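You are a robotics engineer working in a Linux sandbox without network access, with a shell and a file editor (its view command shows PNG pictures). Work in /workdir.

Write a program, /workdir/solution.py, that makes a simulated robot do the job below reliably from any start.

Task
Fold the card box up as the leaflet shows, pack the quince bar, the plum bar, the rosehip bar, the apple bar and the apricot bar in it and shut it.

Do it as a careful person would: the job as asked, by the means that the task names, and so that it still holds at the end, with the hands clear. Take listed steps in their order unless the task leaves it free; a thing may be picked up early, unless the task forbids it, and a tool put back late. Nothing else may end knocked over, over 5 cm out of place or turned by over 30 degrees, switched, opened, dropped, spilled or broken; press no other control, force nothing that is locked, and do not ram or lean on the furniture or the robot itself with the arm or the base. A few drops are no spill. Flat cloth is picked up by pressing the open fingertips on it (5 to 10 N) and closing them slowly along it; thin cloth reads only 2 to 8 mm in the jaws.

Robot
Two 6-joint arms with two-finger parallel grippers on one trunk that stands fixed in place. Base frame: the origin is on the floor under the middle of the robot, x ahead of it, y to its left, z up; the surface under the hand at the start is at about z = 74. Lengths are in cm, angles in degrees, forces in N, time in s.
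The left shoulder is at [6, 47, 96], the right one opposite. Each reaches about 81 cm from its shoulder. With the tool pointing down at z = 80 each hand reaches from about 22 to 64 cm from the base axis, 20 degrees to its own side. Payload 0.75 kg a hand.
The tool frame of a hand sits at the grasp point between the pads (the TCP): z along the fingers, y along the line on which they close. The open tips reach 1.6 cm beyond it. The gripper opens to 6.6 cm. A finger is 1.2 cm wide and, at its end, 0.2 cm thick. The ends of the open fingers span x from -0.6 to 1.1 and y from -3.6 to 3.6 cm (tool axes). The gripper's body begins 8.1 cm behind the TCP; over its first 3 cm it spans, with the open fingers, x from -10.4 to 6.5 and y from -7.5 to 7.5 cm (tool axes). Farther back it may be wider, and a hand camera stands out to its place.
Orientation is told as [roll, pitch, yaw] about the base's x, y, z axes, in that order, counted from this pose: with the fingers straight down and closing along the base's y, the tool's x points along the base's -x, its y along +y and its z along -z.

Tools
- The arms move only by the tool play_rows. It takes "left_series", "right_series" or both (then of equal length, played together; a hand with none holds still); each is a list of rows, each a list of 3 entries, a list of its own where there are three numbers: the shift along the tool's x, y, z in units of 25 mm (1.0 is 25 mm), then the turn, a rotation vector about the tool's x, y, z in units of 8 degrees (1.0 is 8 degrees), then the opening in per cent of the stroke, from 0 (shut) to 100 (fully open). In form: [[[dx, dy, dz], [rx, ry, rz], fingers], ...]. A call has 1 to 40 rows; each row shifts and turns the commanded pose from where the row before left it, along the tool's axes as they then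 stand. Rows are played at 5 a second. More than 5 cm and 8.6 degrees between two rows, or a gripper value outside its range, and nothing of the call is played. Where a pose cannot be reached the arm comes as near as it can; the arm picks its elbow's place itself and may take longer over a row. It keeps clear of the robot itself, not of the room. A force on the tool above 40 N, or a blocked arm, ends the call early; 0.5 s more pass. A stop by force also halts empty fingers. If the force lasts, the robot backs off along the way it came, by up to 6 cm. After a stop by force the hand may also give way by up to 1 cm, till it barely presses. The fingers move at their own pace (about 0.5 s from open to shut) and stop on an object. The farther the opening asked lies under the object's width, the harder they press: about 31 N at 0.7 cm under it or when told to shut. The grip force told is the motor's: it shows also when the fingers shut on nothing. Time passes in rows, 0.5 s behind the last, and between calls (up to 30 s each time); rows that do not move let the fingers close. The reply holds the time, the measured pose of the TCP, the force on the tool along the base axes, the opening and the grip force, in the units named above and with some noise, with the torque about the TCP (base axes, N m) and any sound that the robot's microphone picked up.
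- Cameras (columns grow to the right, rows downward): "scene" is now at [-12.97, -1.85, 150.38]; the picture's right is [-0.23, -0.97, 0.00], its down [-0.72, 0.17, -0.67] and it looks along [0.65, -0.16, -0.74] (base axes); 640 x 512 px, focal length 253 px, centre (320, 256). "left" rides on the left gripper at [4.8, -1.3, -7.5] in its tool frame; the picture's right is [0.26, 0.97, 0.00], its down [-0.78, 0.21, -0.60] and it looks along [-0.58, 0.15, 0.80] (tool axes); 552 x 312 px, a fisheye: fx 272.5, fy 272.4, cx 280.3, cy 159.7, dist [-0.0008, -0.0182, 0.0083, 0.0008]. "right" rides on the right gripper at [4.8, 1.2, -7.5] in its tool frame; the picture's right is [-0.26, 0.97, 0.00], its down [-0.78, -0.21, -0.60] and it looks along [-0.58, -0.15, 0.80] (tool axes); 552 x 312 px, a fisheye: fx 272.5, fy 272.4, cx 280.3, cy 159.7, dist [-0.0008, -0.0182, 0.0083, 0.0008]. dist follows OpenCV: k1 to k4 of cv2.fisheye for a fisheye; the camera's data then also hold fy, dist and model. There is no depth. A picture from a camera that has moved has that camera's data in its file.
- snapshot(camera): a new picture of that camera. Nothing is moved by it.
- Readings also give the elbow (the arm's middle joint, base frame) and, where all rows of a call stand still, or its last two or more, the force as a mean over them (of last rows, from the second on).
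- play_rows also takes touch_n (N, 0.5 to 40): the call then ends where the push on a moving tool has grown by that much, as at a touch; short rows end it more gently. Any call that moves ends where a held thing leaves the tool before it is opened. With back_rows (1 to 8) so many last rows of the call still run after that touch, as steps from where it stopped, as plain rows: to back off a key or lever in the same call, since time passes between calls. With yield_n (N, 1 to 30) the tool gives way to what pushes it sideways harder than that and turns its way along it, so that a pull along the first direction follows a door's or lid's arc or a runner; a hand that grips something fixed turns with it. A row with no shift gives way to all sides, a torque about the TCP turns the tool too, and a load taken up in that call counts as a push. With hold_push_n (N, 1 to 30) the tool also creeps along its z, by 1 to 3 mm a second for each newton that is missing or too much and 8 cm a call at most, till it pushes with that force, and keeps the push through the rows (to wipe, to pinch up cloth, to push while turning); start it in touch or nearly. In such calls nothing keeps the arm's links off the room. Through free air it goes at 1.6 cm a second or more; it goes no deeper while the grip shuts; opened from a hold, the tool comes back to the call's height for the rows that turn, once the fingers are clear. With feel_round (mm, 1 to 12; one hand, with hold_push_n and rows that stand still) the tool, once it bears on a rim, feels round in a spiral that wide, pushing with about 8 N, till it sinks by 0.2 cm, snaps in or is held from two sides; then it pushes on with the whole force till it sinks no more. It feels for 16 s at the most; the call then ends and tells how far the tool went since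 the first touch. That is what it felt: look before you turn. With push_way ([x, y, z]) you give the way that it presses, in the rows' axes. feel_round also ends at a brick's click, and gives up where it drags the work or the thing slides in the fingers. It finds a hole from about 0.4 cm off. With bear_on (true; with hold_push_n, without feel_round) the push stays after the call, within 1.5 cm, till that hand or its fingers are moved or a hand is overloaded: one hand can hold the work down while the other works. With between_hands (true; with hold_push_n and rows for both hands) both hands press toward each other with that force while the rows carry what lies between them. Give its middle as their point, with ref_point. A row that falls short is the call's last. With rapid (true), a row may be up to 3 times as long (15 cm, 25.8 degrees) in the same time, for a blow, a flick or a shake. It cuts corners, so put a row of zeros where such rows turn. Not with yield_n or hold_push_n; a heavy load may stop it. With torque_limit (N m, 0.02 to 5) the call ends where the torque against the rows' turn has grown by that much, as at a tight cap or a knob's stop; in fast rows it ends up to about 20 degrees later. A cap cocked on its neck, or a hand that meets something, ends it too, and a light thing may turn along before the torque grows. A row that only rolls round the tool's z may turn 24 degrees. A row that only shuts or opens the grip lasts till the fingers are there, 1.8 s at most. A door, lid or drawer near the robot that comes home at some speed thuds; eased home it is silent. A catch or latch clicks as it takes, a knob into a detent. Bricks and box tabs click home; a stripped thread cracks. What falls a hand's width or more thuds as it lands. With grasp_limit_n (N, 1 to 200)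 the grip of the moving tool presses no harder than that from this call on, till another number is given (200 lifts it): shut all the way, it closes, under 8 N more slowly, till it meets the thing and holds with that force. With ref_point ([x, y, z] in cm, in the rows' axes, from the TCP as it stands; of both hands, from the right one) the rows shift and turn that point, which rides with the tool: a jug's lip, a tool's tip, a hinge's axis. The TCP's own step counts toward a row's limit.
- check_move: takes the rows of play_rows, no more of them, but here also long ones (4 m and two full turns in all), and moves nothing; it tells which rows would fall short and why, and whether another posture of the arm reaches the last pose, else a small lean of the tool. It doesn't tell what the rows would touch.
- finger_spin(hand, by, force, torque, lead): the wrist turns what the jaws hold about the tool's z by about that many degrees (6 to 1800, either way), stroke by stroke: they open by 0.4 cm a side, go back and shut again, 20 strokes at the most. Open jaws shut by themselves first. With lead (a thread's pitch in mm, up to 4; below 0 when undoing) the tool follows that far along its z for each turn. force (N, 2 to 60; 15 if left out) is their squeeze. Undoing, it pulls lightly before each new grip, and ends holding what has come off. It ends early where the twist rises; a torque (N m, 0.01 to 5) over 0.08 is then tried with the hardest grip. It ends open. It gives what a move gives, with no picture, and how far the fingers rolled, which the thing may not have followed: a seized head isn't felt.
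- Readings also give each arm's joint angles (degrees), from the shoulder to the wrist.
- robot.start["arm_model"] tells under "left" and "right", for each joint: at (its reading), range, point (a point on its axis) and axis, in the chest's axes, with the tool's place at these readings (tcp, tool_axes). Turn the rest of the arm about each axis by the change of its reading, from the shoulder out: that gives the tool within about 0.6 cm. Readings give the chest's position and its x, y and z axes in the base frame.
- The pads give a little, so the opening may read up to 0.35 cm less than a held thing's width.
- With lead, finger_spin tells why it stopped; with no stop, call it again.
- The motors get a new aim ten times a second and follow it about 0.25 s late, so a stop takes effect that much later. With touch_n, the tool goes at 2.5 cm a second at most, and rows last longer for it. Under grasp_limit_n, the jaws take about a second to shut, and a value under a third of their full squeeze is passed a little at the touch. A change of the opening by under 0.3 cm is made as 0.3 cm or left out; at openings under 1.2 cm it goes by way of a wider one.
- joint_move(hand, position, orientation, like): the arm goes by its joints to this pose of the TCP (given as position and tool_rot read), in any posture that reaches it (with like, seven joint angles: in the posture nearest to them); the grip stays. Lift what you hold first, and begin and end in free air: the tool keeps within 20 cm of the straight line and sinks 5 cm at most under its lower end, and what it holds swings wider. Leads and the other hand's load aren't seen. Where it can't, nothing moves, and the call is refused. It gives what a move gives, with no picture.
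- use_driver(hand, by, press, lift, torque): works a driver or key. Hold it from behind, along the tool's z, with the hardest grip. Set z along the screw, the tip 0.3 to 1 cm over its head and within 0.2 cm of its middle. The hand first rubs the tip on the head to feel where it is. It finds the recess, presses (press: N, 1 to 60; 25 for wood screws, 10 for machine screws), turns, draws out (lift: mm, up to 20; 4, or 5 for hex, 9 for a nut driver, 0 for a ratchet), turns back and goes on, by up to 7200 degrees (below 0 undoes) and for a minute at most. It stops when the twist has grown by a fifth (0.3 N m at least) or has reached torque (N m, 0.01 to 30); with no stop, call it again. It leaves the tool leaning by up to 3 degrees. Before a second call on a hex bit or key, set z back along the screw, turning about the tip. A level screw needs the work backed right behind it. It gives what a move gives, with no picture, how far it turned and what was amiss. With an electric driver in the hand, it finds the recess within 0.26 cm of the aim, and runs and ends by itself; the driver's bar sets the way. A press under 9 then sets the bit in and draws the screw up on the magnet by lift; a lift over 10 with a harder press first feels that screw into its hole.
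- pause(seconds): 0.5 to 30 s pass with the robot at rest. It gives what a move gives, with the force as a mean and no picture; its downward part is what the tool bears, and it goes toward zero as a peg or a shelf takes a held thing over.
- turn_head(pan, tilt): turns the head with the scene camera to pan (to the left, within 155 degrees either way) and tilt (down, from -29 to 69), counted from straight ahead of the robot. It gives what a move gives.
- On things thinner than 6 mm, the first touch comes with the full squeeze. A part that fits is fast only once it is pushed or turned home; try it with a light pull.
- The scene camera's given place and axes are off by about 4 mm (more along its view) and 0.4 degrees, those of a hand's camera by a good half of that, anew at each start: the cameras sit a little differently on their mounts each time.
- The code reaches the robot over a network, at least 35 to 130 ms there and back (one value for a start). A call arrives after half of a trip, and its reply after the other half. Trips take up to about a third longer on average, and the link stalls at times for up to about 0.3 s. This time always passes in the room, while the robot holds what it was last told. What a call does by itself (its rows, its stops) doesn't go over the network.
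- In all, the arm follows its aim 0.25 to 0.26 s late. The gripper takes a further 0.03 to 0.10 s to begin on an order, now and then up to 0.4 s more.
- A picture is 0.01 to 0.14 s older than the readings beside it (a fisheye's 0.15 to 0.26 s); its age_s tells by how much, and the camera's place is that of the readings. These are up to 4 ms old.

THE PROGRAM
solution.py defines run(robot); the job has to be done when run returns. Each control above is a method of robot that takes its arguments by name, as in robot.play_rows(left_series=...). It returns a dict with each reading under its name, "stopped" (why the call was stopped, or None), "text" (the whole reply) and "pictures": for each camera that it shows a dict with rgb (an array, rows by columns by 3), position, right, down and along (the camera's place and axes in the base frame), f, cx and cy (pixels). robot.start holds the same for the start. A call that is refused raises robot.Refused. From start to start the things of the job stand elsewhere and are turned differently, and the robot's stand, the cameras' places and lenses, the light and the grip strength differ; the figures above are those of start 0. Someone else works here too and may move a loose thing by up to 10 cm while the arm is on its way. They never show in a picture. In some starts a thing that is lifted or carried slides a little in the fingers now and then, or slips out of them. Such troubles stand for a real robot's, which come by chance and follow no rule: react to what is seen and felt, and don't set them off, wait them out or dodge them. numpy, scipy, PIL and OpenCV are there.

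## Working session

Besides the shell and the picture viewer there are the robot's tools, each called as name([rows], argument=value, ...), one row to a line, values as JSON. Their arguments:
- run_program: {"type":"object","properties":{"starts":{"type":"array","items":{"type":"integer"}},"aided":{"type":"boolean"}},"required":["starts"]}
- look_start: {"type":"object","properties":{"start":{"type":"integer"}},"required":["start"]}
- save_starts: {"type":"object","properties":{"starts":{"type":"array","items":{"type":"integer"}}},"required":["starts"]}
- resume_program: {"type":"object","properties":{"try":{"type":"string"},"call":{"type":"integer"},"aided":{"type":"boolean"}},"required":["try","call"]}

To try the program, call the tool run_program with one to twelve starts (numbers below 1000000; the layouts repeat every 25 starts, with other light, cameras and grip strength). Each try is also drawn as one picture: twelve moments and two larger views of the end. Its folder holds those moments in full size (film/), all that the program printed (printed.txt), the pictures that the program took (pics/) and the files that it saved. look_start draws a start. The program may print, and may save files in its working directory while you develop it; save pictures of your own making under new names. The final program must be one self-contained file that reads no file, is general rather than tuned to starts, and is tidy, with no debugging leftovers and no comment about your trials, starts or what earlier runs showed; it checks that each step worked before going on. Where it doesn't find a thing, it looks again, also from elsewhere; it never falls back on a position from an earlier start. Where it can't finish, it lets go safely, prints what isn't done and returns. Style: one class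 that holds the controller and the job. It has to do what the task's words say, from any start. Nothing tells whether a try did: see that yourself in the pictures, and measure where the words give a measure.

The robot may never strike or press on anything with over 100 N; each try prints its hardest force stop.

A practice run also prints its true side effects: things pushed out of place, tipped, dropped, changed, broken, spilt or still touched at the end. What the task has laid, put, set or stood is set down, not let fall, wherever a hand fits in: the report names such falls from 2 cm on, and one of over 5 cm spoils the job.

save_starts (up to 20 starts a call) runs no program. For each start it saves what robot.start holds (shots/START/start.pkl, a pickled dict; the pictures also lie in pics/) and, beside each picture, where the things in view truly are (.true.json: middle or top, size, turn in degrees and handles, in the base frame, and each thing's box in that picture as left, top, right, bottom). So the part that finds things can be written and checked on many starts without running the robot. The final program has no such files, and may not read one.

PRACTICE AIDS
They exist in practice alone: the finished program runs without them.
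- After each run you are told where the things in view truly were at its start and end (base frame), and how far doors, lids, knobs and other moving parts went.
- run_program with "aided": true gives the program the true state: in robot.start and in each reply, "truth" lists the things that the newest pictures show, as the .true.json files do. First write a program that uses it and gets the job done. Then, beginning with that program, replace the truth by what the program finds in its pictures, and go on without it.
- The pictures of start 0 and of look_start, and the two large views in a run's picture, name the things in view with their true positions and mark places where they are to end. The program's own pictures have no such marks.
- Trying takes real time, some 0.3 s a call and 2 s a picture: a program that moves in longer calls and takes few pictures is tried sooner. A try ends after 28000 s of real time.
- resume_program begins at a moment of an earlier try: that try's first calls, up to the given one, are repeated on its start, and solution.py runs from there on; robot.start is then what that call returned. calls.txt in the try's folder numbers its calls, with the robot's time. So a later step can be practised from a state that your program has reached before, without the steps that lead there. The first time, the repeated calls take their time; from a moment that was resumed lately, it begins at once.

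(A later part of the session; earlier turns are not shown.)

```bash
cd /workdir; ls; ls dev
```

```text
dev
pics
runs
shots
solution.py
start0
aid.py
ang.py
base.py
cal.json
calib_cache.py
core.py
dry.py
e1.py
e2.py
e3.py
e4.py
e5.py
e6.py
e7.py
e8.py
e9.py
f1.py
f2.py
f3.py
f4.py
f5.py
f6.py
f7.py
f8.py
fit0.pkl
fit0.py
fitk.py
g1.py
g2.py
g3.py
g4.py
half.npy
kin0.py
lag.py
lib0.py
lib1.py
mk.py
model.py
mosaic.py
ops.py
ops2.py
ops3.py
ops4.py
ops5.py
ops6.py
pl.py
pl2.py
plan.py
pr.sh
rect.py
refine.py
reg.py
reg2.py
sheet.py
```

```bash
cd /workdir; cat dev/core.py; cat dev/model.py
```

```text
"""Fold a flat card box, pack five bars in it and shut it, with two arms."""
from types import SimpleNamespace

import cv2
import numpy as np
from scipy.ndimage import map_coordinates
from scipy.spatial.transform import Rotation

X, Y, Z = np.eye(3)
HANDS = ("left", "right")
JOINTS = [0, 1, 3, 4, 5, 6]
TOOL_DOWN = np.diag([-1.0, 1.0, -1.0])
JOINT_DRAG = np.array([0.28, 0.65, 0.65, 0.15, 0.2, 0.28])   # degrees that friction holds a joint back
JOINT_SAG = np.array([0, 0.2, 0.1, 0, 0, 0])
JOINT_STIFFNESS = np.array([0.9, 4.6, 4.0, 0.22, 0.65, 0.2])  # N m per degree
STROKE = 6.6
TIP = 1.6


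class Failed(Exception):
    pass


def sin(a):
    return np.sin(np.radians(a))


def cos(a):
    return np.cos(np.radians(a))


def norm(v):
    return float(np.linalg.norm(v))


def unit(v):
    return np.asarray(v, float) / norm(v)


def turn(v):
    """Rotation matrix of a rotation vector in degrees."""
    a = np.sqrt(v[0] ** 2 + v[1] ** 2 + v[2] ** 2)
    if a < 1e-9:
        return np.eye(3)
    k = np.array([[0, -v[2], v[1]], [v[2], 0, -v[0]], [-v[1], v[0], 0]]) / a
    return np.eye(3) + sin(a) * k + (1 - cos(a)) * k @ k


def turn_of(m):
    return np.degrees(Rotation.from_matrix(m).as_rotvec())


def tool_axes(z, y):
    """Tool frame with the fingers along z, closing as nearly along y as they can."""
    z = unit(z)
    y = unit(np.asarray(y, float) - z * np.dot(y, z))
    return np.column_stack([np.cross(y, z), y, z])


def forward(arm, q):
    """Tool position, axes and Jacobian (per degree) of an ideal arm."""
    rot, shift, points, axes = np.eye(3), np.zeros(3), [], []
    for point, axis, angle in zip(arm.points, arm.axes, q - arm.q0):
        points.append(rot @ point + shift)
        axes.append(rot @ axis)
        rot = rot @ turn(axis * angle)
        shift = points[-1] - rot @ point
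    p, axes = rot @ arm.p0 + shift, np.array(axes)
    return p, rot @ arm.R0, np.vstack([np.radians(np.cross(axes, p - np.array(points))).T, axes.T])


def inverse(arm, p, R, q):
    """Joint angles near q that give this pose, or None."""
    q = np.array(q, float)
    for _ in range(40):
        p1, R1, jac = forward(arm, q)
        err = np.r_[p - p1, turn_of(R @ R1.T)]
        if np.abs(err).max() < 2e-3:
            return q
        step = np.linalg.solve(jac.T @ jac + 1e-4 * np.eye(6), jac.T @ err)
        q += step * min(1, 25 / np.abs(step).max())
    return None


def true_pose(arm, q, cal=None):
    """Where the tool really is at these joint readings: joint offsets and the mount's error applied."""
    cal = arm.cal if cal is None else cal
    p, R, _ = forward(arm, q + cal[:6])
    lean = turn(cal[15:18])
    return arm.shoulder + lean @ (p - arm.shoulder) + cal[12:15], lean @ R


def joints_for(arm, p, R, q):
    """Joint readings near q at which the tool really has this pose, or None."""
    lean = turn(arm.cal[15:18])
    q = inverse(arm, arm.shoulder + lean.T @ (p - arm.cal[12:15] - arm.shoulder), lean.T @ R, q + arm.cal[:6])
    if q is None:
        return None
    q = q - arm.cal[:6]
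    return q if np.all(q > arm.limits[:, 0] + 1) and np.all(q < arm.limits[:, 1] - 1) else None


def posture(arm, p, R):
    """Joint readings for a pose, elbow up and wrist bent down, or None."""
    wrist = p - 20 * R[:, 2] - arm.shoulder
    side = 1 if arm.name == "left" else -1
    now = arm.p0 - 20 * arm.R0[:, 2] - arm.shoulder
    swing = np.degrees(np.arctan2(wrist[1], wrist[0]) - np.arctan2(now[1], now[0]))
    q = np.array([arm.q0[0] + swing * arm.axes[0][2], 10, 90, 0, 70, 0.0])
    R1 = forward(arm, q)[1]
    tilt = np.cross(R1[:, 2], R[:, 2])
    R1 = turn(tilt / max(norm(tilt), 1e-9) * np.degrees(np.arccos(np.clip(R1[:, 2] @ R[:, 2], -1, 1)))) @ R1
    q[5] = turn_of(R1.T @ R)[2] * np.sign(arm.axes[5] @ arm.R0[:, 2])
    lean = turn(arm.cal[15:18])
    q = inverse(arm, arm.shoulder + lean.T @ (p - arm.cal[12:15] - arm.shoulder), lean.T @ R, q)
    if q is None:
        return None
    q = (q - arm.cal[:6] + 180) % 360 - 180
    return joints_for(arm, p, R, q)


def fingertip(side, width):
    """End of one finger's pad in the tool frame; side is +1 or -1 along the tool's y."""
    return np.array([0.25, side * width / 2, TIP])


class BoxJob:
    def __init__(self, robot):
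        self.robot = robot
        self.reply = robot.start
        self.arms = {name: self.make_arm(name) for name in HANDS}

    # ------------------------------------------------------------------ arms

    def make_arm(self, name):
        model, chest = self.robot.start["arm_model"][name], np.array(self.robot.start["chest position"])
        arm = SimpleNamespace(
            name=name, q0=np.array(model["at"])[JOINTS], points=np.array(model["point"])[JOINTS] + chest,
            axes=np.array([unit(model["axis"][j]) for j in JOINTS]), limits=np.array(model["range"])[JOINTS],
            p0=np.array(model["tcp"]) + chest, R0=Rotation.from_matrix(np.array(model["tool_axes"]).T).as_matrix(),
            cal=np.zeros(18), way=np.zeros(6), grip=100.0, load=np.zeros(6))
        arm.shoulder, arm.q = arm.points[1], arm.q0.copy()
        arm.sent = forward(arm, arm.q)[:2]
        return arm

    def read_joints(self, hand):
        arm = self.arms[hand]
        rough = np.array(self.reply[hand + "_joint angles"])[JOINTS]
        R = Rotation.from_euler("xyz", self.reply[hand + "_tool_rot"], degrees=True).as_matrix() @ TOOL_DOWN
        fine = inverse(arm, np.array(self.reply[hand + "_position"]), R, rough)
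        return fine if fine is not None and np.abs(fine - rough).max() < 0.5 else rough

    def pose(self, hand):
        """Where the tool is."""
        return true_pose(self.arms[hand], self.read_joints(hand))

    def aim(self, hand):
        """Where the tool was last asked to be."""
        return true_pose(self.arms[hand], self.arms[hand].q)

    def width(self, hand):
        return self.reply[hand + "_gripper_width"]

    def trace(self, hand, stops, step, swing):
        """Joints, grip and load row by row along straight lines through stops of (p, R, grip, load)."""
        arm = self.arms[hand]
        (p0, R0), grip0, load0, q, rows = self.aim(hand), arm.grip, arm.load, arm.q, []
        for stop in stops:
            p, R = np.asarray(stop[0], float), stop[1]
            grip = grip0 if len(stop) < 3 or stop[2] is None else stop[2]
            load = np.zeros(6) if len(stop) < 4 else np.r_[stop[3], np.zeros(6)][:6]
            spin = turn_of(R0.T @ R)
            count = int(max(norm(p - p0) / step, norm(spin) / swing) - 1e-3) + 1
            for t in np.arange(1, count + 1) / count:
                q = joints_for(arm, p0 + (p - p0) * t, R0 @ turn(spin * t), q)
                if q is None:
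                    raise Failed(f"the {hand} hand cannot reach {np.round(p, 1)}")
                rows.append((q, grip0 + (grip - grip0) * t, load0 + (load - load0) * t))
            p0, R0, grip0, load0 = p, R, grip, load
        return rows

    def encode(self, hand, rows):
        """Rows for play_rows; each leads by what joint friction and the expected load hold back."""
        arm, series = self.arms[hand], []
        for q, grip, load in rows:
            arm.way = np.clip(arm.way + (q - arm.q) / 0.06, -1, 1)
            jac = forward(arm, q + arm.cal[:6])[2]
            torque = np.degrees(jac[:3].T @ load[:3]) / 100 + jac[3:].T @ load[3:]
            p, R, _ = forward(arm, q + arm.way * JOINT_DRAG - JOINT_SAG + torque / JOINT_STIFFNESS)
            shift, spin = arm.sent[1].T @ (p - arm.sent[0]), turn_of(arm.sent[1].T @ R)
            part = min(1, 4.9 / max(norm(shift), 1e-9), 8.5 / max(norm(spin), 1e-9))
            series.append([list(shift * part / 2.5), list(spin * part / 8), float(np.clip(grip, 0, 100))])
            arm.sent = arm.sent[0] + arm.sent[1] @ shift * part, arm.sent[1] @ turn(spin * part)
            arm.q, arm.grip, arm.load = q, grip, load
        return series

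    def play(self, rows, **options):
        """Play rows of joints for one or both hands; tells whether they all ran."""
        count = max(len(r) for r in rows.values())
        rows = {hand: r + [r[-1]] * (count - len(r)) for hand, r in rows.items()}
        for first in range(0, count, 40):
            series = {hand + "_series": self.encode(hand, r[first:first + 40]) for hand, r in rows.items()}
            self.reply = self.robot.play_rows(**series, **options)
            if self.reply["stopped"] or "out of reach" in self.reply["text"]:
                for hand in HANDS if self.reply["stopped"] else rows:
                    arm = self.arms[hand]
                    arm.q, arm.way, arm.load = self.read_joints(hand), np.zeros(6), np.zeros(6)
                    arm.sent = forward(arm, arm.q)[:2]
                return False
        return True

    def move(self, step=2.0, swing=5.0, options=None, **stops):
        return self.play({hand: self.trace(hand, s, step, swing) for hand, s in stops.items()}, **(options or {}))

    def go(self, hand, p=None, R=None, grip=None, load=(0,), step=2.0, swing=5.0, **options):
        p0, R0 = self.aim(hand)
        return self.move(step, swing, options, **{hand: [(p0 if p is None else p, R0 if R is None else R, grip, load)]})

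    def swing_rows(self, hand, p, R, grip):
        """Rows that take a hand through free air by its joints, raised where they would sag."""
        arm = self.arms[hand]
        goal = posture(arm, p, R)
        if goal is None:
            raise Failed(f"the {hand} hand cannot reach {np.round(p, 1)}")
        p0 = self.aim(hand)[0]
        fine = [true_pose(arm, arm.q + (goal - arm.q) * t) for t in np.linspace(0, 1, 9)]
        spin = sum(norm(turn_of(a[1].T @ b[1])) for a, b in zip(fine, fine[1:]))
        count = int(max(norm(p - p0) / 3, spin / 6.5)) + 1
        rows = []
        for t in np.arange(1, count + 1) / count:
            q = arm.q + (goal - arm.q) * t
            straight = joints_for(arm, p0 + (p - p0) * t, true_pose(arm, q)[1], q)
            rows.append((q if straight is None else straight, arm.grip if grip is None else grip, np.zeros(6)))
        return rows

    def fly(self, **goals):
        return self.play({hand: self.swing_rows(hand, np.asarray(g[0], float), g[1], g[2] if len(g) > 2 else None)
                          for hand, g in goals.items()})

def mirrored(half):
    return half + [(-u, v) for u, v in half[::-1]]


def flipped(points):
    return [(-u, v) for u, v in points[::-1]]


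SIDE = [(9.15, -9.33), (13.25, -9.33), (13.25, 9.33), (9.15, 9.33)]
FRONT_EAR = [(9.45, 9.33), (13.07, 9.33), (13.07, 12.45), (12.08, 14.48), (9.45, 14.48)]
BACK_EAR = [(9.45, -14.02), (12.07, -14.02), (13.06, -12.0), (13.06, -9.33), (9.45, -9.33)]
WING = [(8.7, -31.5), (11.92, -30.2), (11.93, -18.0), (11.5, -16.9), (10.8, -15.65), (9.7, -14.55), (8.7, -14.1)]
# name: parent, a point of the crease, the way out from it, outline; all on the flat blank
PANELS = {
    "floor": (None, (0, 0), (0, 0), mirrored([(9.15, -9.66), (9.15, 9.67)])),
    "far side": ("floor", (9.15, 0), (1, 0), SIDE),
    "near side": ("floor", (-9.15, 0), (-1, 0), flipped(SIDE)),
    "far front ear": ("far side", (0, 9.33), (0, 1), FRONT_EAR),
    "near front ear": ("near side", (0, 9.33), (0, 1), flipped(FRONT_EAR)),
    "far back ear": ("far side", (0, -9.33), (0, -1), BACK_EAR),
    "near back ear": ("near side", (0, -9.33), (0, -1), flipped(BACK_EAR)),
    "front wall": ("floor", (0, 9.67), (0, 1), mirrored([(9.3, 9.67), (9.3, 13.77)])),
    "wall top": ("front wall", (0, 13.77), (0, 1), mirrored([(8.85, 13.77), (8.85, 14.45)])),
    "inner wall": ("wall top", (0, 14.45), (0, 1),
                   mirrored([(8.85, 14.45), (8.63, 18.25), (6.8, 18.25), (6.65, 18.53), (3.4, 18.53), (3.25, 18.25)])),
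    "back wall": ("floor", (0, -9.66), (0, -1), mirrored([(9.15, -13.74), (9.15, -9.66)])),
    "lid": ("back wall", (0, -13.74), (0, -1), mirrored([(8.7, -32.1), (8.7, -13.74)])),
    "flap": ("lid", (0, -32.1), (0, -1), mirrored([(6.98, -35.45), (8.15, -32.1)])),
    "far wing": ("lid", (8.7, 0), (1, 0), WING),
    "near wing": ("lid", (-8.7, 0), (-1, 0), flipped(WING)),
}


def frames(origin, axes, angles):
    """For each panel, the turn and shift that take points of the flat blank to where they now are."""
    placed = {}
    for name, (parent, point, out, _) in PANELS.items():
        R, t = placed.get(parent, (axes, origin))
        fold, point = turn(np.cross([*out, 0], Z) * angles.get(name, 0)), np.array([*point, 0.15])
        placed[name] = R @ fold, t + R @ (point - fold @ point)
    return placed
```

```bash
cd /workdir; cat dev/aid.py dev/mk.py dev/ops.py dev/ops2.py dev/ops3.py dev/ops4.py
```

```text
# ---- dev harness
import os,pickle,json
np.set_printoptions(precision=2,suppress=True,linewidth=200)
DRY=os.getcwd()=='/tmp/dry'
class Log:
    def __init__(s,robot):
        s._r=robot; s.start=robot.start; s.Refused=robot.Refused; s.log=[('start',{}, {k:v for k,v in robot.start.items() if k!='pictures'})]
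    def __getattr__(s,name):
        f=getattr(s._r,name)
        def g(**kw):
            r=f(**kw); s.log.append((name,kw,{k:v for k,v in r.items() if k!='pictures'})); return r
        return g
SHORT={'right side':'R','left side':'L','right front ear':'RF','left front ear':'LF','right back ear':'RB','left back ear':'LB','front wall':'F','wall top':'T','inner wall':'I','back wall':'B','lid':'Lid','right lid wing':'RW','left lid wing':'LW','lid flap':'Fl'}
class Aid(BoxJob):
    def __init__(s,robot):
        super().__init__(robot); s.A={}; s.states={}
        s.key=START
        for h in HANDS: s.arms[h].cal=np.array(CAL[str(s.key)][h]) if not DRY else np.zeros(18)
        s.upd()
    def upd(s):
        t={x['name']:x for x in s.robot.log[-1][2].get('truth') or []}; s.T=t
        for k,v in SHORT.items():
            if 'card box '+k in t: s.A[v]=t['card box '+k]['now']
        K={'card box left side':((9.15,0,.15),-Y),'card box right side':((-9.15,0,.15),Y),'card box front wall':((0,9.67,.15),X),'card box back wall':((0,-9.66,.15),-X)}
        a=[];b=[];da=[];db=[]
        if 'card box' in t: a.append((0,0,.15)); b.append(t['card box']['centre'])
        for k,(p,ax) in K.items():
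            if k in t: a.append(p); b.append(t[k]['pivot']); da.append(ax*10); db.append(np.array(t[k]['axis'])*10)
        if len(a)>=3:
            a=np.array(a);b=np.array(b); s.B=Rotation.align_vectors(np.vstack([b-b.mean(0),db]),np.vstack([a-a.mean(0),da]))[0].as_matrix(); s.O=b.mean(0)-s.B@a.mean(0); s.O[2]=max(s.O[2]+.02,74)
    def W(s,u,v,z=0): return s.O+s.B@np.array([u,v,z],float)
    def st(s,tag,*hs):
        s.upd(); r=s.reply; o=''
        for h in hs:
            p,R=s.pose(h); pa,Ra=s.aim(h); o+=' %s e%s r%s F%s w%.1f/%.0f'%(h[0],np.round(p-pa,1),np.round(turn_of(R@Ra.T)).astype(int),np.round(r[h+'_ft_force']).astype(int),s.width(h),r[h+'_finger_force'])
        ex=[l for l in r['text'].split('\n') if l and not l.startswith(('left_','chest','head','right_','clock','stops so far')) and 'joints allow' not in l]
        print(len(s.robot.log)-1+OFF,tag,o,'box',np.round(s.O-74*Z,1),np.round(turn_of(s.B)).astype(int),' '.join('%s=%.1f'%(k,s.A[k]) if abs(s.A[k])<10 else '%s=%.0f'%(k,s.A[k]) for k in SHORT.values() if abs(s.A.get(k,0))>.25),*ex)
        s.states[len(s.robot.log)-1+OFF]={h:{k:np.array(getattr(a,k)).tolist() if k!='sent' else [a.sent[0].tolist(),a.sent[1].tolist()] for k in('q','way','grip','load','sent')} for h,a in s.arms.items()}
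    def snap(s,*cams):
        for c in cams: r=s.robot.snapshot(camera=c)
        s.upd()
    def restore(s,d):
        for h,a in s.arms.items():
            for k,v in d[h].items(): setattr(a,k,(np.array(v[0]),np.array(v[1])) if k=='sent' else v if k=='grip' else np.array(v))
def run(robot):
    robot=Log(robot); j=Aid(robot)
    if STATE: j.restore(STATE)
    try: main(j)
    except Failed as e:
        if DRY: raise
        print('FAILED',e)
    finally: open('off','w').write(str(OFF)); pickle.dump(robot.log,open('log.pkl','wb')); json.dump(j.states,open('states.json','w'))
"""mk.py EXP START [RUN CALL]: build solution.py for an aided experiment and dry-run it"""
import sys,json,glob,os,subprocess
exp,start=sys.argv[1],int(sys.argv[2]); state=None; off=0
if len(sys.argv)>3:
    d=glob.glob(f'/workdir/runs/{sys.argv[3]}*')[0]; off=int(sys.argv[4]); state=json.load(open(glob.glob(d+'/**/states.json',recursive=True)[0]))[str(off)]
s=''.join(open(f'/workdir/dev/{f}.py').read() for f in ['core','aid']+exp.split('+'))
s+=f"\nSTART={start}\nOFF={off}\nSTATE={state!r}\nCAL={open('/workdir/dev/cal.json').read()}\n"
open('/workdir/solution.py','w').write(s)
subprocess.run(['python3','/workdir/dev/dry.py',str(start)]+sys.argv[3:])

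def lean(j,h,P,tilt,y=None):
    d=unit(np.r_[(P-j.arms[h].shoulder)[:2],0]); return tool_axes(d*sin(tilt)-Z*cos(tilt),np.cross(Z,d) if y is None else y)
def hold(j,h,P,N=15,tilt=10):
    R=lean(j,h,P,tilt); p=P-R@fingertip(0,0)
    j.fly(**{h:(p+5*Z,R,0)}); j.move(1.,**{h:[(p+.5*Z,R),(p,R),(p,R),(p,R,0,-N*Z)]}); j.st('hold',h)
def flat(j):
    yaw=np.degrees(np.arctan2(j.B[1,0]-j.B[0,1],j.B[0,0]+j.B[1,1])); return np.r_[j.O[:2],74.],turn([0,0,yaw])
def wedge(j,u=2.,e=42,rise=1.2,push=7):
    h='left'; O,B=flat(j); v=B@Y; R=tool_axes(-v*cos(e)-Z*sin(e),-Z); E=O+B@[u,18.25,0]
    at=lambda a,z,w=6.6:E+v*a+Z*z-R@fingertip(1,w)
    j.fly(left=(at(1.5,6),R,100)); j.go(h,at(1.2,.8))
    j.move(.25,left=[(at(1.0,.2),R,100,-2*Z),(at(0,.2),R,100,-2*Z-2*v),(at(0,.2),R,100,-push*v-Z)]); j.st('push',h)
    j.move(.25,left=[(at(0,.2),R,100,-push*v),(at(0,rise),R,100,-push*v+Z),(at(.2,rise),R,100),(at(.9,rise),R,100),(at(.7,.2),R,100,-3*Z),(at(0,.2),R,100,-3*Z-3*v),(at(-.7,.2),R,100,-3*Z-7*v)]); j.st('under',h)
    j.move(.3,left=[(at(-1.,.3),R,100,-5*v),(at(-3.5,1.8),R,100,-4*v+2*Z)]); j.st('in',h)
    j.move(.4,left=[(at(-3.5,1.8,.3),R,0)]); j.go(h); j.st('pinch',h)
def clear(j,h,dz=8):
    p,R=j.aim(h); j.go(h,p+dz*Z)
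def carry(j,c,yaw):
    O,B=flat(j); p,R=j.aim('left'); O1=np.r_[c,74.]; D=turn([0,0,yaw])@B.T
    j.move(1.5,4,left=[(p+Z,R),(O1+D@(p-O)+Z,D@R),(O1+D@(p-O),D@R)]); j.st('carried','left')
def pinch_pose(H,d0,th,gap,beta,flip,w=.3,up=Z):
    "tool pose with the outer fingertip's pad on the panel's outer face"
    d=d0*cos(th)+up*sin(th); n=up*cos(th)-d0*sin(th); t=np.cross(d0,up)
    R=tool_axes(-d*cos(beta)+t*sin(beta),n*flip); return H+d*gap-n*.15-R@fingertip(-flip,w),R
def side(j,sg,s=0,beta=0,flip=1,th0=48,th1=120,gap=.9,lift=5.5):
    h='right'; O,B=flat(j); d0=B@X*sg; pl,Rl=j.aim('left'); H=O+B@[9.15*sg,s,.15]
    p,R=pinch_pose(H,d0,th0,gap,beta,flip,6.6)
    j.fly(right=(p+d0*6+8*Z,R,100),left=(pl+lift*Z,turn(B@X*-12)@Rl)); j.st('ramp','left')
    j.move(1.,right=[(p+d0*6+.3*Z,R),(p+.3*Z,R)]); j.st('insert',h); j.snap('right')
    j.move(.5,left=[(pl,Rl)],right=[(p+.3*Z,R)]); j.st('lower','left',h)
    j.move(.4,right=[(*pinch_pose(H+.2*Z,d0,th0,gap,beta,flip),0)]); j.go(h); j.st('close','left',h)
    for a,b in((th0,90),(90,th1)):
        j.move(right=[(*pinch_pose(H+.2*Z,d0,t,gap,beta,flip),0) for t in np.linspace(a,b,int((b-a)/4)+1)[1:]]); j.st('fold%d'%b,'left',h)
    j.snap('scene')
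    j.move(right=[(*pinch_pose(H+.2*Z,d0,t,gap,beta,flip),0) for t in np.linspace(th1,90,8)[1:]]); j.go(h,grip=40); clear(j,h); j.st('free','left',h)

def wait(j,s): j.reply=j.robot.pause(seconds=s)
def shut(j,h): j.go(h,grip=0,load=j.arms[h].load)
def rolled(O,B,sg,roll,pl,Rl):
    piv=O+B@[-sg*13.25,0,0]; D=turn(B@Y*-sg*roll); I=O+B@[0,9.67,.15]
    Dp=turn(B@X*-24); p=I+turn(B@X*-16)@(pl+Rl@fingertip(0,0)-I)-Dp@Rl@fingertip(0,0)
    return piv+D@(p-piv)+.3*Z,D@Dp@Rl,piv+D@(O-piv),D@B
def side(j,sg,s=-2,beta=0,flip=1,th0=38,th1=141,gap=1.1,roll=26,top=154):
    h='right'; O,B=flat(j); pl,Rl=j.aim('left'); p1,R1,O1,B1=rolled(O,B,sg,roll,pl,Rl)
    def at(O,B,th,w=.3,gap=gap,dz=0): 
        p,R=pinch_pose(O+B@[9.15*sg,s,.15+dz],B@X*sg,th,gap,beta,flip,.3,B@Z); return p-R[:,1]*flip*(w-.3)/2,R
    p,R=at(O1,B1,th0,5)
    j.go('left',pl+1.5*Z)
    j.fly(right=(p-R[:,2]*6+2*Z,R,75),left=(p1,R1)); j.st('rolled','left'); print('   expect',np.round(O1-74*Z,1),np.round(turn_of(B1)))
    if not DRY: O1,B1=j.O,j.B
    p,R=at(O1,B1,th0,5,dz=.9)
    j.move(1.,right=[(p+B1@X*sg*4.5+B1@Z*1.5,R),(p,R)]); j.st('insert',h)
    j.move(.5,right=[(*at(O1,B1,th0,1.5),23)]); shut(j,h); j.st('close','left',h)
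    L=[];Rr=[]
    for t in np.linspace(0,1,12)[1:]:
        a,b,O2,B2=rolled(O,B,sg,roll*(1-t),pl,Rl); k=t*t
        L.append((a+(pl-rolled(O,B,sg,0,pl,Rl)[0])*k,turn(turn_of(Rl@rolled(O,B,sg,0,pl,Rl)[1].T)*k)@b)); Rr.append(at(O2,B2,th0+(90-th0)*t,dz=.2))
    j.move(3,8,left=L,right=Rr); j.st('down','left',h)
    r=2.7; j.go(h,grip=25); j.go(h,*at(O,B,90,gap=r)); shut(j,h); j.st('seated',h)
    j.move(right=[at(O,B,t,gap=r) for t in np.linspace(90,th1,11)[1:]]); j.st('fold','left',h)
    R=at(O,B,th1)[1]; d0=B@X*sg
    def fork(t,w,N):
        n=Z*cos(t)-d0*sin(t); return O+B@[9.15*sg,s,.15]+(d0*cos(t)+Z*sin(t))*r-n*.15-R@fingertip(-flip,w),R,w/.066,n*N
    j.move(.3,right=[fork(th1+3,1.45,4),fork(top,1.45,5)]); j.go(h,load=fork(top,1.45,5)[3]-2*Z); j.st('over','left',h); wait(j,8); j.st('held')
    j.move(3,7,right=[fork(th1,1.45,2)]+[at(O,B,t,1.45,gap=r) for t in np.linspace(th1,84,8)[1:]]); j.go(h,grip=40); clear(j,h,5); j.st('free',h)

def fake(j,c,yaw):
    if DRY: j.O=np.r_[c,74.]; j.B=turn([0,0,yaw]); j.upd=lambda:0
def ear(j,h,sg,sv,top=160,th=78,r=3.0,hh=2.4,off=1.1,tilt=8,hold_s=7):
    O,B=flat(j); H=O+B@[sg*9.15,sv*9.33,.15]; d=B@[sg*cos(th),0,sin(th)]; n=B@[-sg*sin(th),0,cos(th)]; v=B@Y*sv
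    R=lean(j,h,H,tilt)
    def at(a,off=off): return H+d*hh+r*(v*cos(a)+n*sin(a))+off*(v*sin(a)-n*cos(a))-R@fingertip(0,0)
    p,R0=j.aim(h)
    j.fly(**{h:(at(-20,2)+6*Z,R,0)}); j.go(h,at(-20,2))
    for a,b in((-20,60),(60,120),(120,top)):
        j.move(**{h:[(at(t),R) for t in np.linspace(a,b,int((b-a)/10)+1)]}); j.st('ear%d'%b,h)
    wait(j,hold_s); j.st('held')
    j.move(**{h:[(at(t),R) for t in np.linspace(top,75,5)]+[(at(75)+6*Z,R)]}); j.st('free',h)
def hold2(j,h,P,N=15,tilt=15,y=None):
    R=lean(j,h,P,tilt,y); p=P-R@fingertip(0,0)
    j.fly(**{h:(p+7*Z,R,100)}); j.move(1.,**{h:[(p+.5*Z,R),(p,R),(p,R),(p,R,100,-N*Z)]}); j.st('hold',h)
def release(j):
    p,R=j.aim('left'); j.go('left',grip=30); j.move(1.,left=[(p-R[:,2]*5,R),(p-R[:,2]*5+6*Z,R)]); j.st('released','left')
def front_ear(j,sg,top=155,th=76,r=3.0,hh=2.3,off=1.0,hold_s=7):
    h='left'; O,B=flat(j); H=O+B@[sg*9.15,9.33,.15]; d=B@[sg*cos(th),0,sin(th)]; n=B@[-sg*sin(th),0,cos(th)]; v=B@Y; u=B@X*sg
    R=tool_axes(-Z+u*.14-v*.22,-B@X); outer=-sg
    def at(a,off=off): return H+d*hh+r*(v*cos(a)+n*sin(a))+off*(v*sin(a)-n*cos(a))-R@fingertip(outer,6.6)
    press=lambda x,z=.3: O+B@[sg*x,12.3,z]-R@fingertip(-outer,6.6)
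    j.fly(left=(press(5.6,7),R,100)); j.move(1.,left=[(press(5.6,1.5),R),(press(5.6),R,100,-4*Z)]); j.st('press',h)
    j.move(.4,left=[(press(2.),R,100,-4*Z-3*u)]); j.st('slid',h)
    for a,b in((45,100),(100,top)):
        j.move(**{h:[(at(t),R) for t in np.linspace(a,b,int((b-a)/10)+1)]}); j.st('ear%d'%b,h)
    wait(j,hold_s); j.st('held')
    j.move(**{h:[(at(t),R) for t in np.linspace(top,75,5)]+[(at(75)+6*Z,R)]}); j.st('free',h)
def front(j,rho=2.5,N=4):
    h='left'; O,B=flat(j); v=B@Y
    def at(y,z,phi,w,load=(0,)):
        R=tool_axes(-v*sin(phi)-Z*cos(phi),v*cos(phi)-Z*sin(phi)); return O+B@[0,y,z]-R@fingertip(-1,w),R,w/.066,load
    pol=lambda r,a,phi:at(9.67+r*cos(a),.15+r*sin(a),phi,0,(-v*sin(a)+Z*cos(a))*1.3)
    def arc(a,phi,w):
        t=np.interp(a,(90,120,190,230),(90,105,170,180)); n=np.array([-sin(a),cos(a)])
        p=np.array([9.67,4.25])+.68*np.array([cos(t),sin(t)])+rho*np.array([cos(a),sin(a)])-n*np.interp(a,(90,180,270),(.35,.2,.15))
        return at(*p,phi,w,(v*n[0]*(a<180)+Z*n[1])*np.interp(a,(90,115),(1.5,N)))
    pl,Rl=j.aim(h); chain=lambda F,T:B@[0,4.1*cos(F)+.68*cos(F+T),4.1*sin(F)+.68*sin(F+T)]; S=[]
    for t in np.linspace(0,1,10)[1:]:
        F,T,I=np.array([18,11,12])*(1-t)+np.array([70,7,7])*t; R=turn(B@X*(F+T+I-41))@Rl
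        S.append((pl+Rl@fingertip(0,0)+chain(F,T)-chain(18,11)-R@fingertip(0,0),R))
    j.move(left=S); j.st('raised',h); wait(j,4)
    j.move(2,8,left=S[-2:3:-1]); j.go(h,grip=30); p,R=j.aim(h)
    j.move(left=[(p-R[:,2]*5.5,R),at(21,6,45,0),at(19.5,2,45,0),pol(7.3,15,45)]); j.st('under',h)
    j.move(left=[pol(np.interp(a,(50,85),(7.2,7.0)),a,np.interp(a,(50,85),(45,28))) for a in np.linspace(20,85,10)]); j.st('up',h)
    PHI=((90,180,225,270),(28,10,6,6)); W=((90,140,180,205,225,250,270),(0,3,5,4.2,3.3,2.1,1.1))
    for a0,a1 in((90,120),(120,150),(150,180),(180,210),(210,240),(240,270)):
        j.move(left=[arc(a,np.interp(a,*PHI),np.interp(a,*W)) for a in np.linspace(a0,a1,6)[1:]]); j.st('arc%d'%a1,h)
    j.snap('scene','right'); shut(j,h); j.st('squeeze',h); wait(j,2)
    j.go(h,grip=40); j.st('open',h); clear(j,h)
def hold3(j,v=-4.5,N=15,tilt=30):
    h='right'; O,B=flat(j); R=tool_axes(B@Y*sin(tilt)-Z*cos(tilt),B@X); p=O+B@[0,v,.3]-R@fingertip(0,0)
    j.fly(**{h:(p+8*Z,R,100)}); j.move(1.,**{h:[(p+.5*Z,R),(p,R),(p,R),(p,R,100,-N*Z)]}); j.st('hold',h)

def ear_pose(O,B,sg,sv,a,th,flip,beta=0,r=3.7,hh=2.2,up=0):
    H=O+B@[sg*9.15,sv*9.33,.15]; d=B@[sg*cos(th),0,sin(th)]; n=B@[-sg*sin(th),0,cos(th)]; v=B@Y*sv
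    e=v*cos(a)+n*sin(a); z=-d*cos(beta)+e*sin(beta); R=tool_axes(z,np.cross(z,e)*flip)
    return H+d*hh+r*e+up*Z-R@fingertip(0,0),R
def ear(j,sg,sv,th=80,flip=1,top=152,beta=0,hold_s=7):
    h='right'; O,B=flat(j); at=lambda a,up=0:ear_pose(O,B,sg,sv,a,th,flip,beta,up=up); a0=-12 if sv>0 else 0
    j.fly(right=(*at(a0,6),55)); j.move(1.5,right=[at(a0)]); j.st('around',h); shut(j,h); j.st('pinch',h)
    if sv>0:
        pl,Rl=j.aim('left')
        def both(t,a):
            piv=O+B@[0,-9.66,0]; D=turn(B@X*15*t); F,T,I=np.array([18,11,12])*(1-t)+np.array([-5,3,5])*t; chain=lambda F,T:np.array([0,9.67+4.1*cos(F)+.68*cos(F+T),4.1*sin(F)+.68*sin(F+T)])
            R=turn(B@X*(15*t+F+T+I-41))@Rl; tip=pl+Rl@fingertip(0,0)+piv+D@(O+B@chain(F,T)-piv)-O-B@chain(18,11)
            return (tip-R@fingertip(0,0),R,0,-6*t*Z),(*ear_pose(piv+D@(O-piv),D@B,sg,sv,a,th,flip,beta),0,6*t*Z)
        def run(ts,As):
            L,Rr=zip(*[both(t,a) for t,a in zip(ts,As)]); j.move(3,8,left=L,right=Rr)
        run(np.linspace(0,1,9)[1:],[a0]*8); j.st('lifted','left',h)
        run([1]*7,np.linspace(a0,30,8)[1:]); j.st('over','left',h)
        if not DRY and j.A['LF' if sg>0 else 'RF']<10: raise Failed('blocked')
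        run(np.interp(np.arange(21),(0,4,16),(1,1,0)),np.linspace(30,top,22)[1:])
    else: j.move(right=[at(a) for a in np.linspace(0,top,26)[1:]])
    j.st('twisted','left',h); wait(j,hold_s)
    j.move(3,8,right=[at(a) for a in np.linspace(top,88,9)[1:]]); j.go(h,grip=20); clear(j,h,5)
    j.st('free',h)
```

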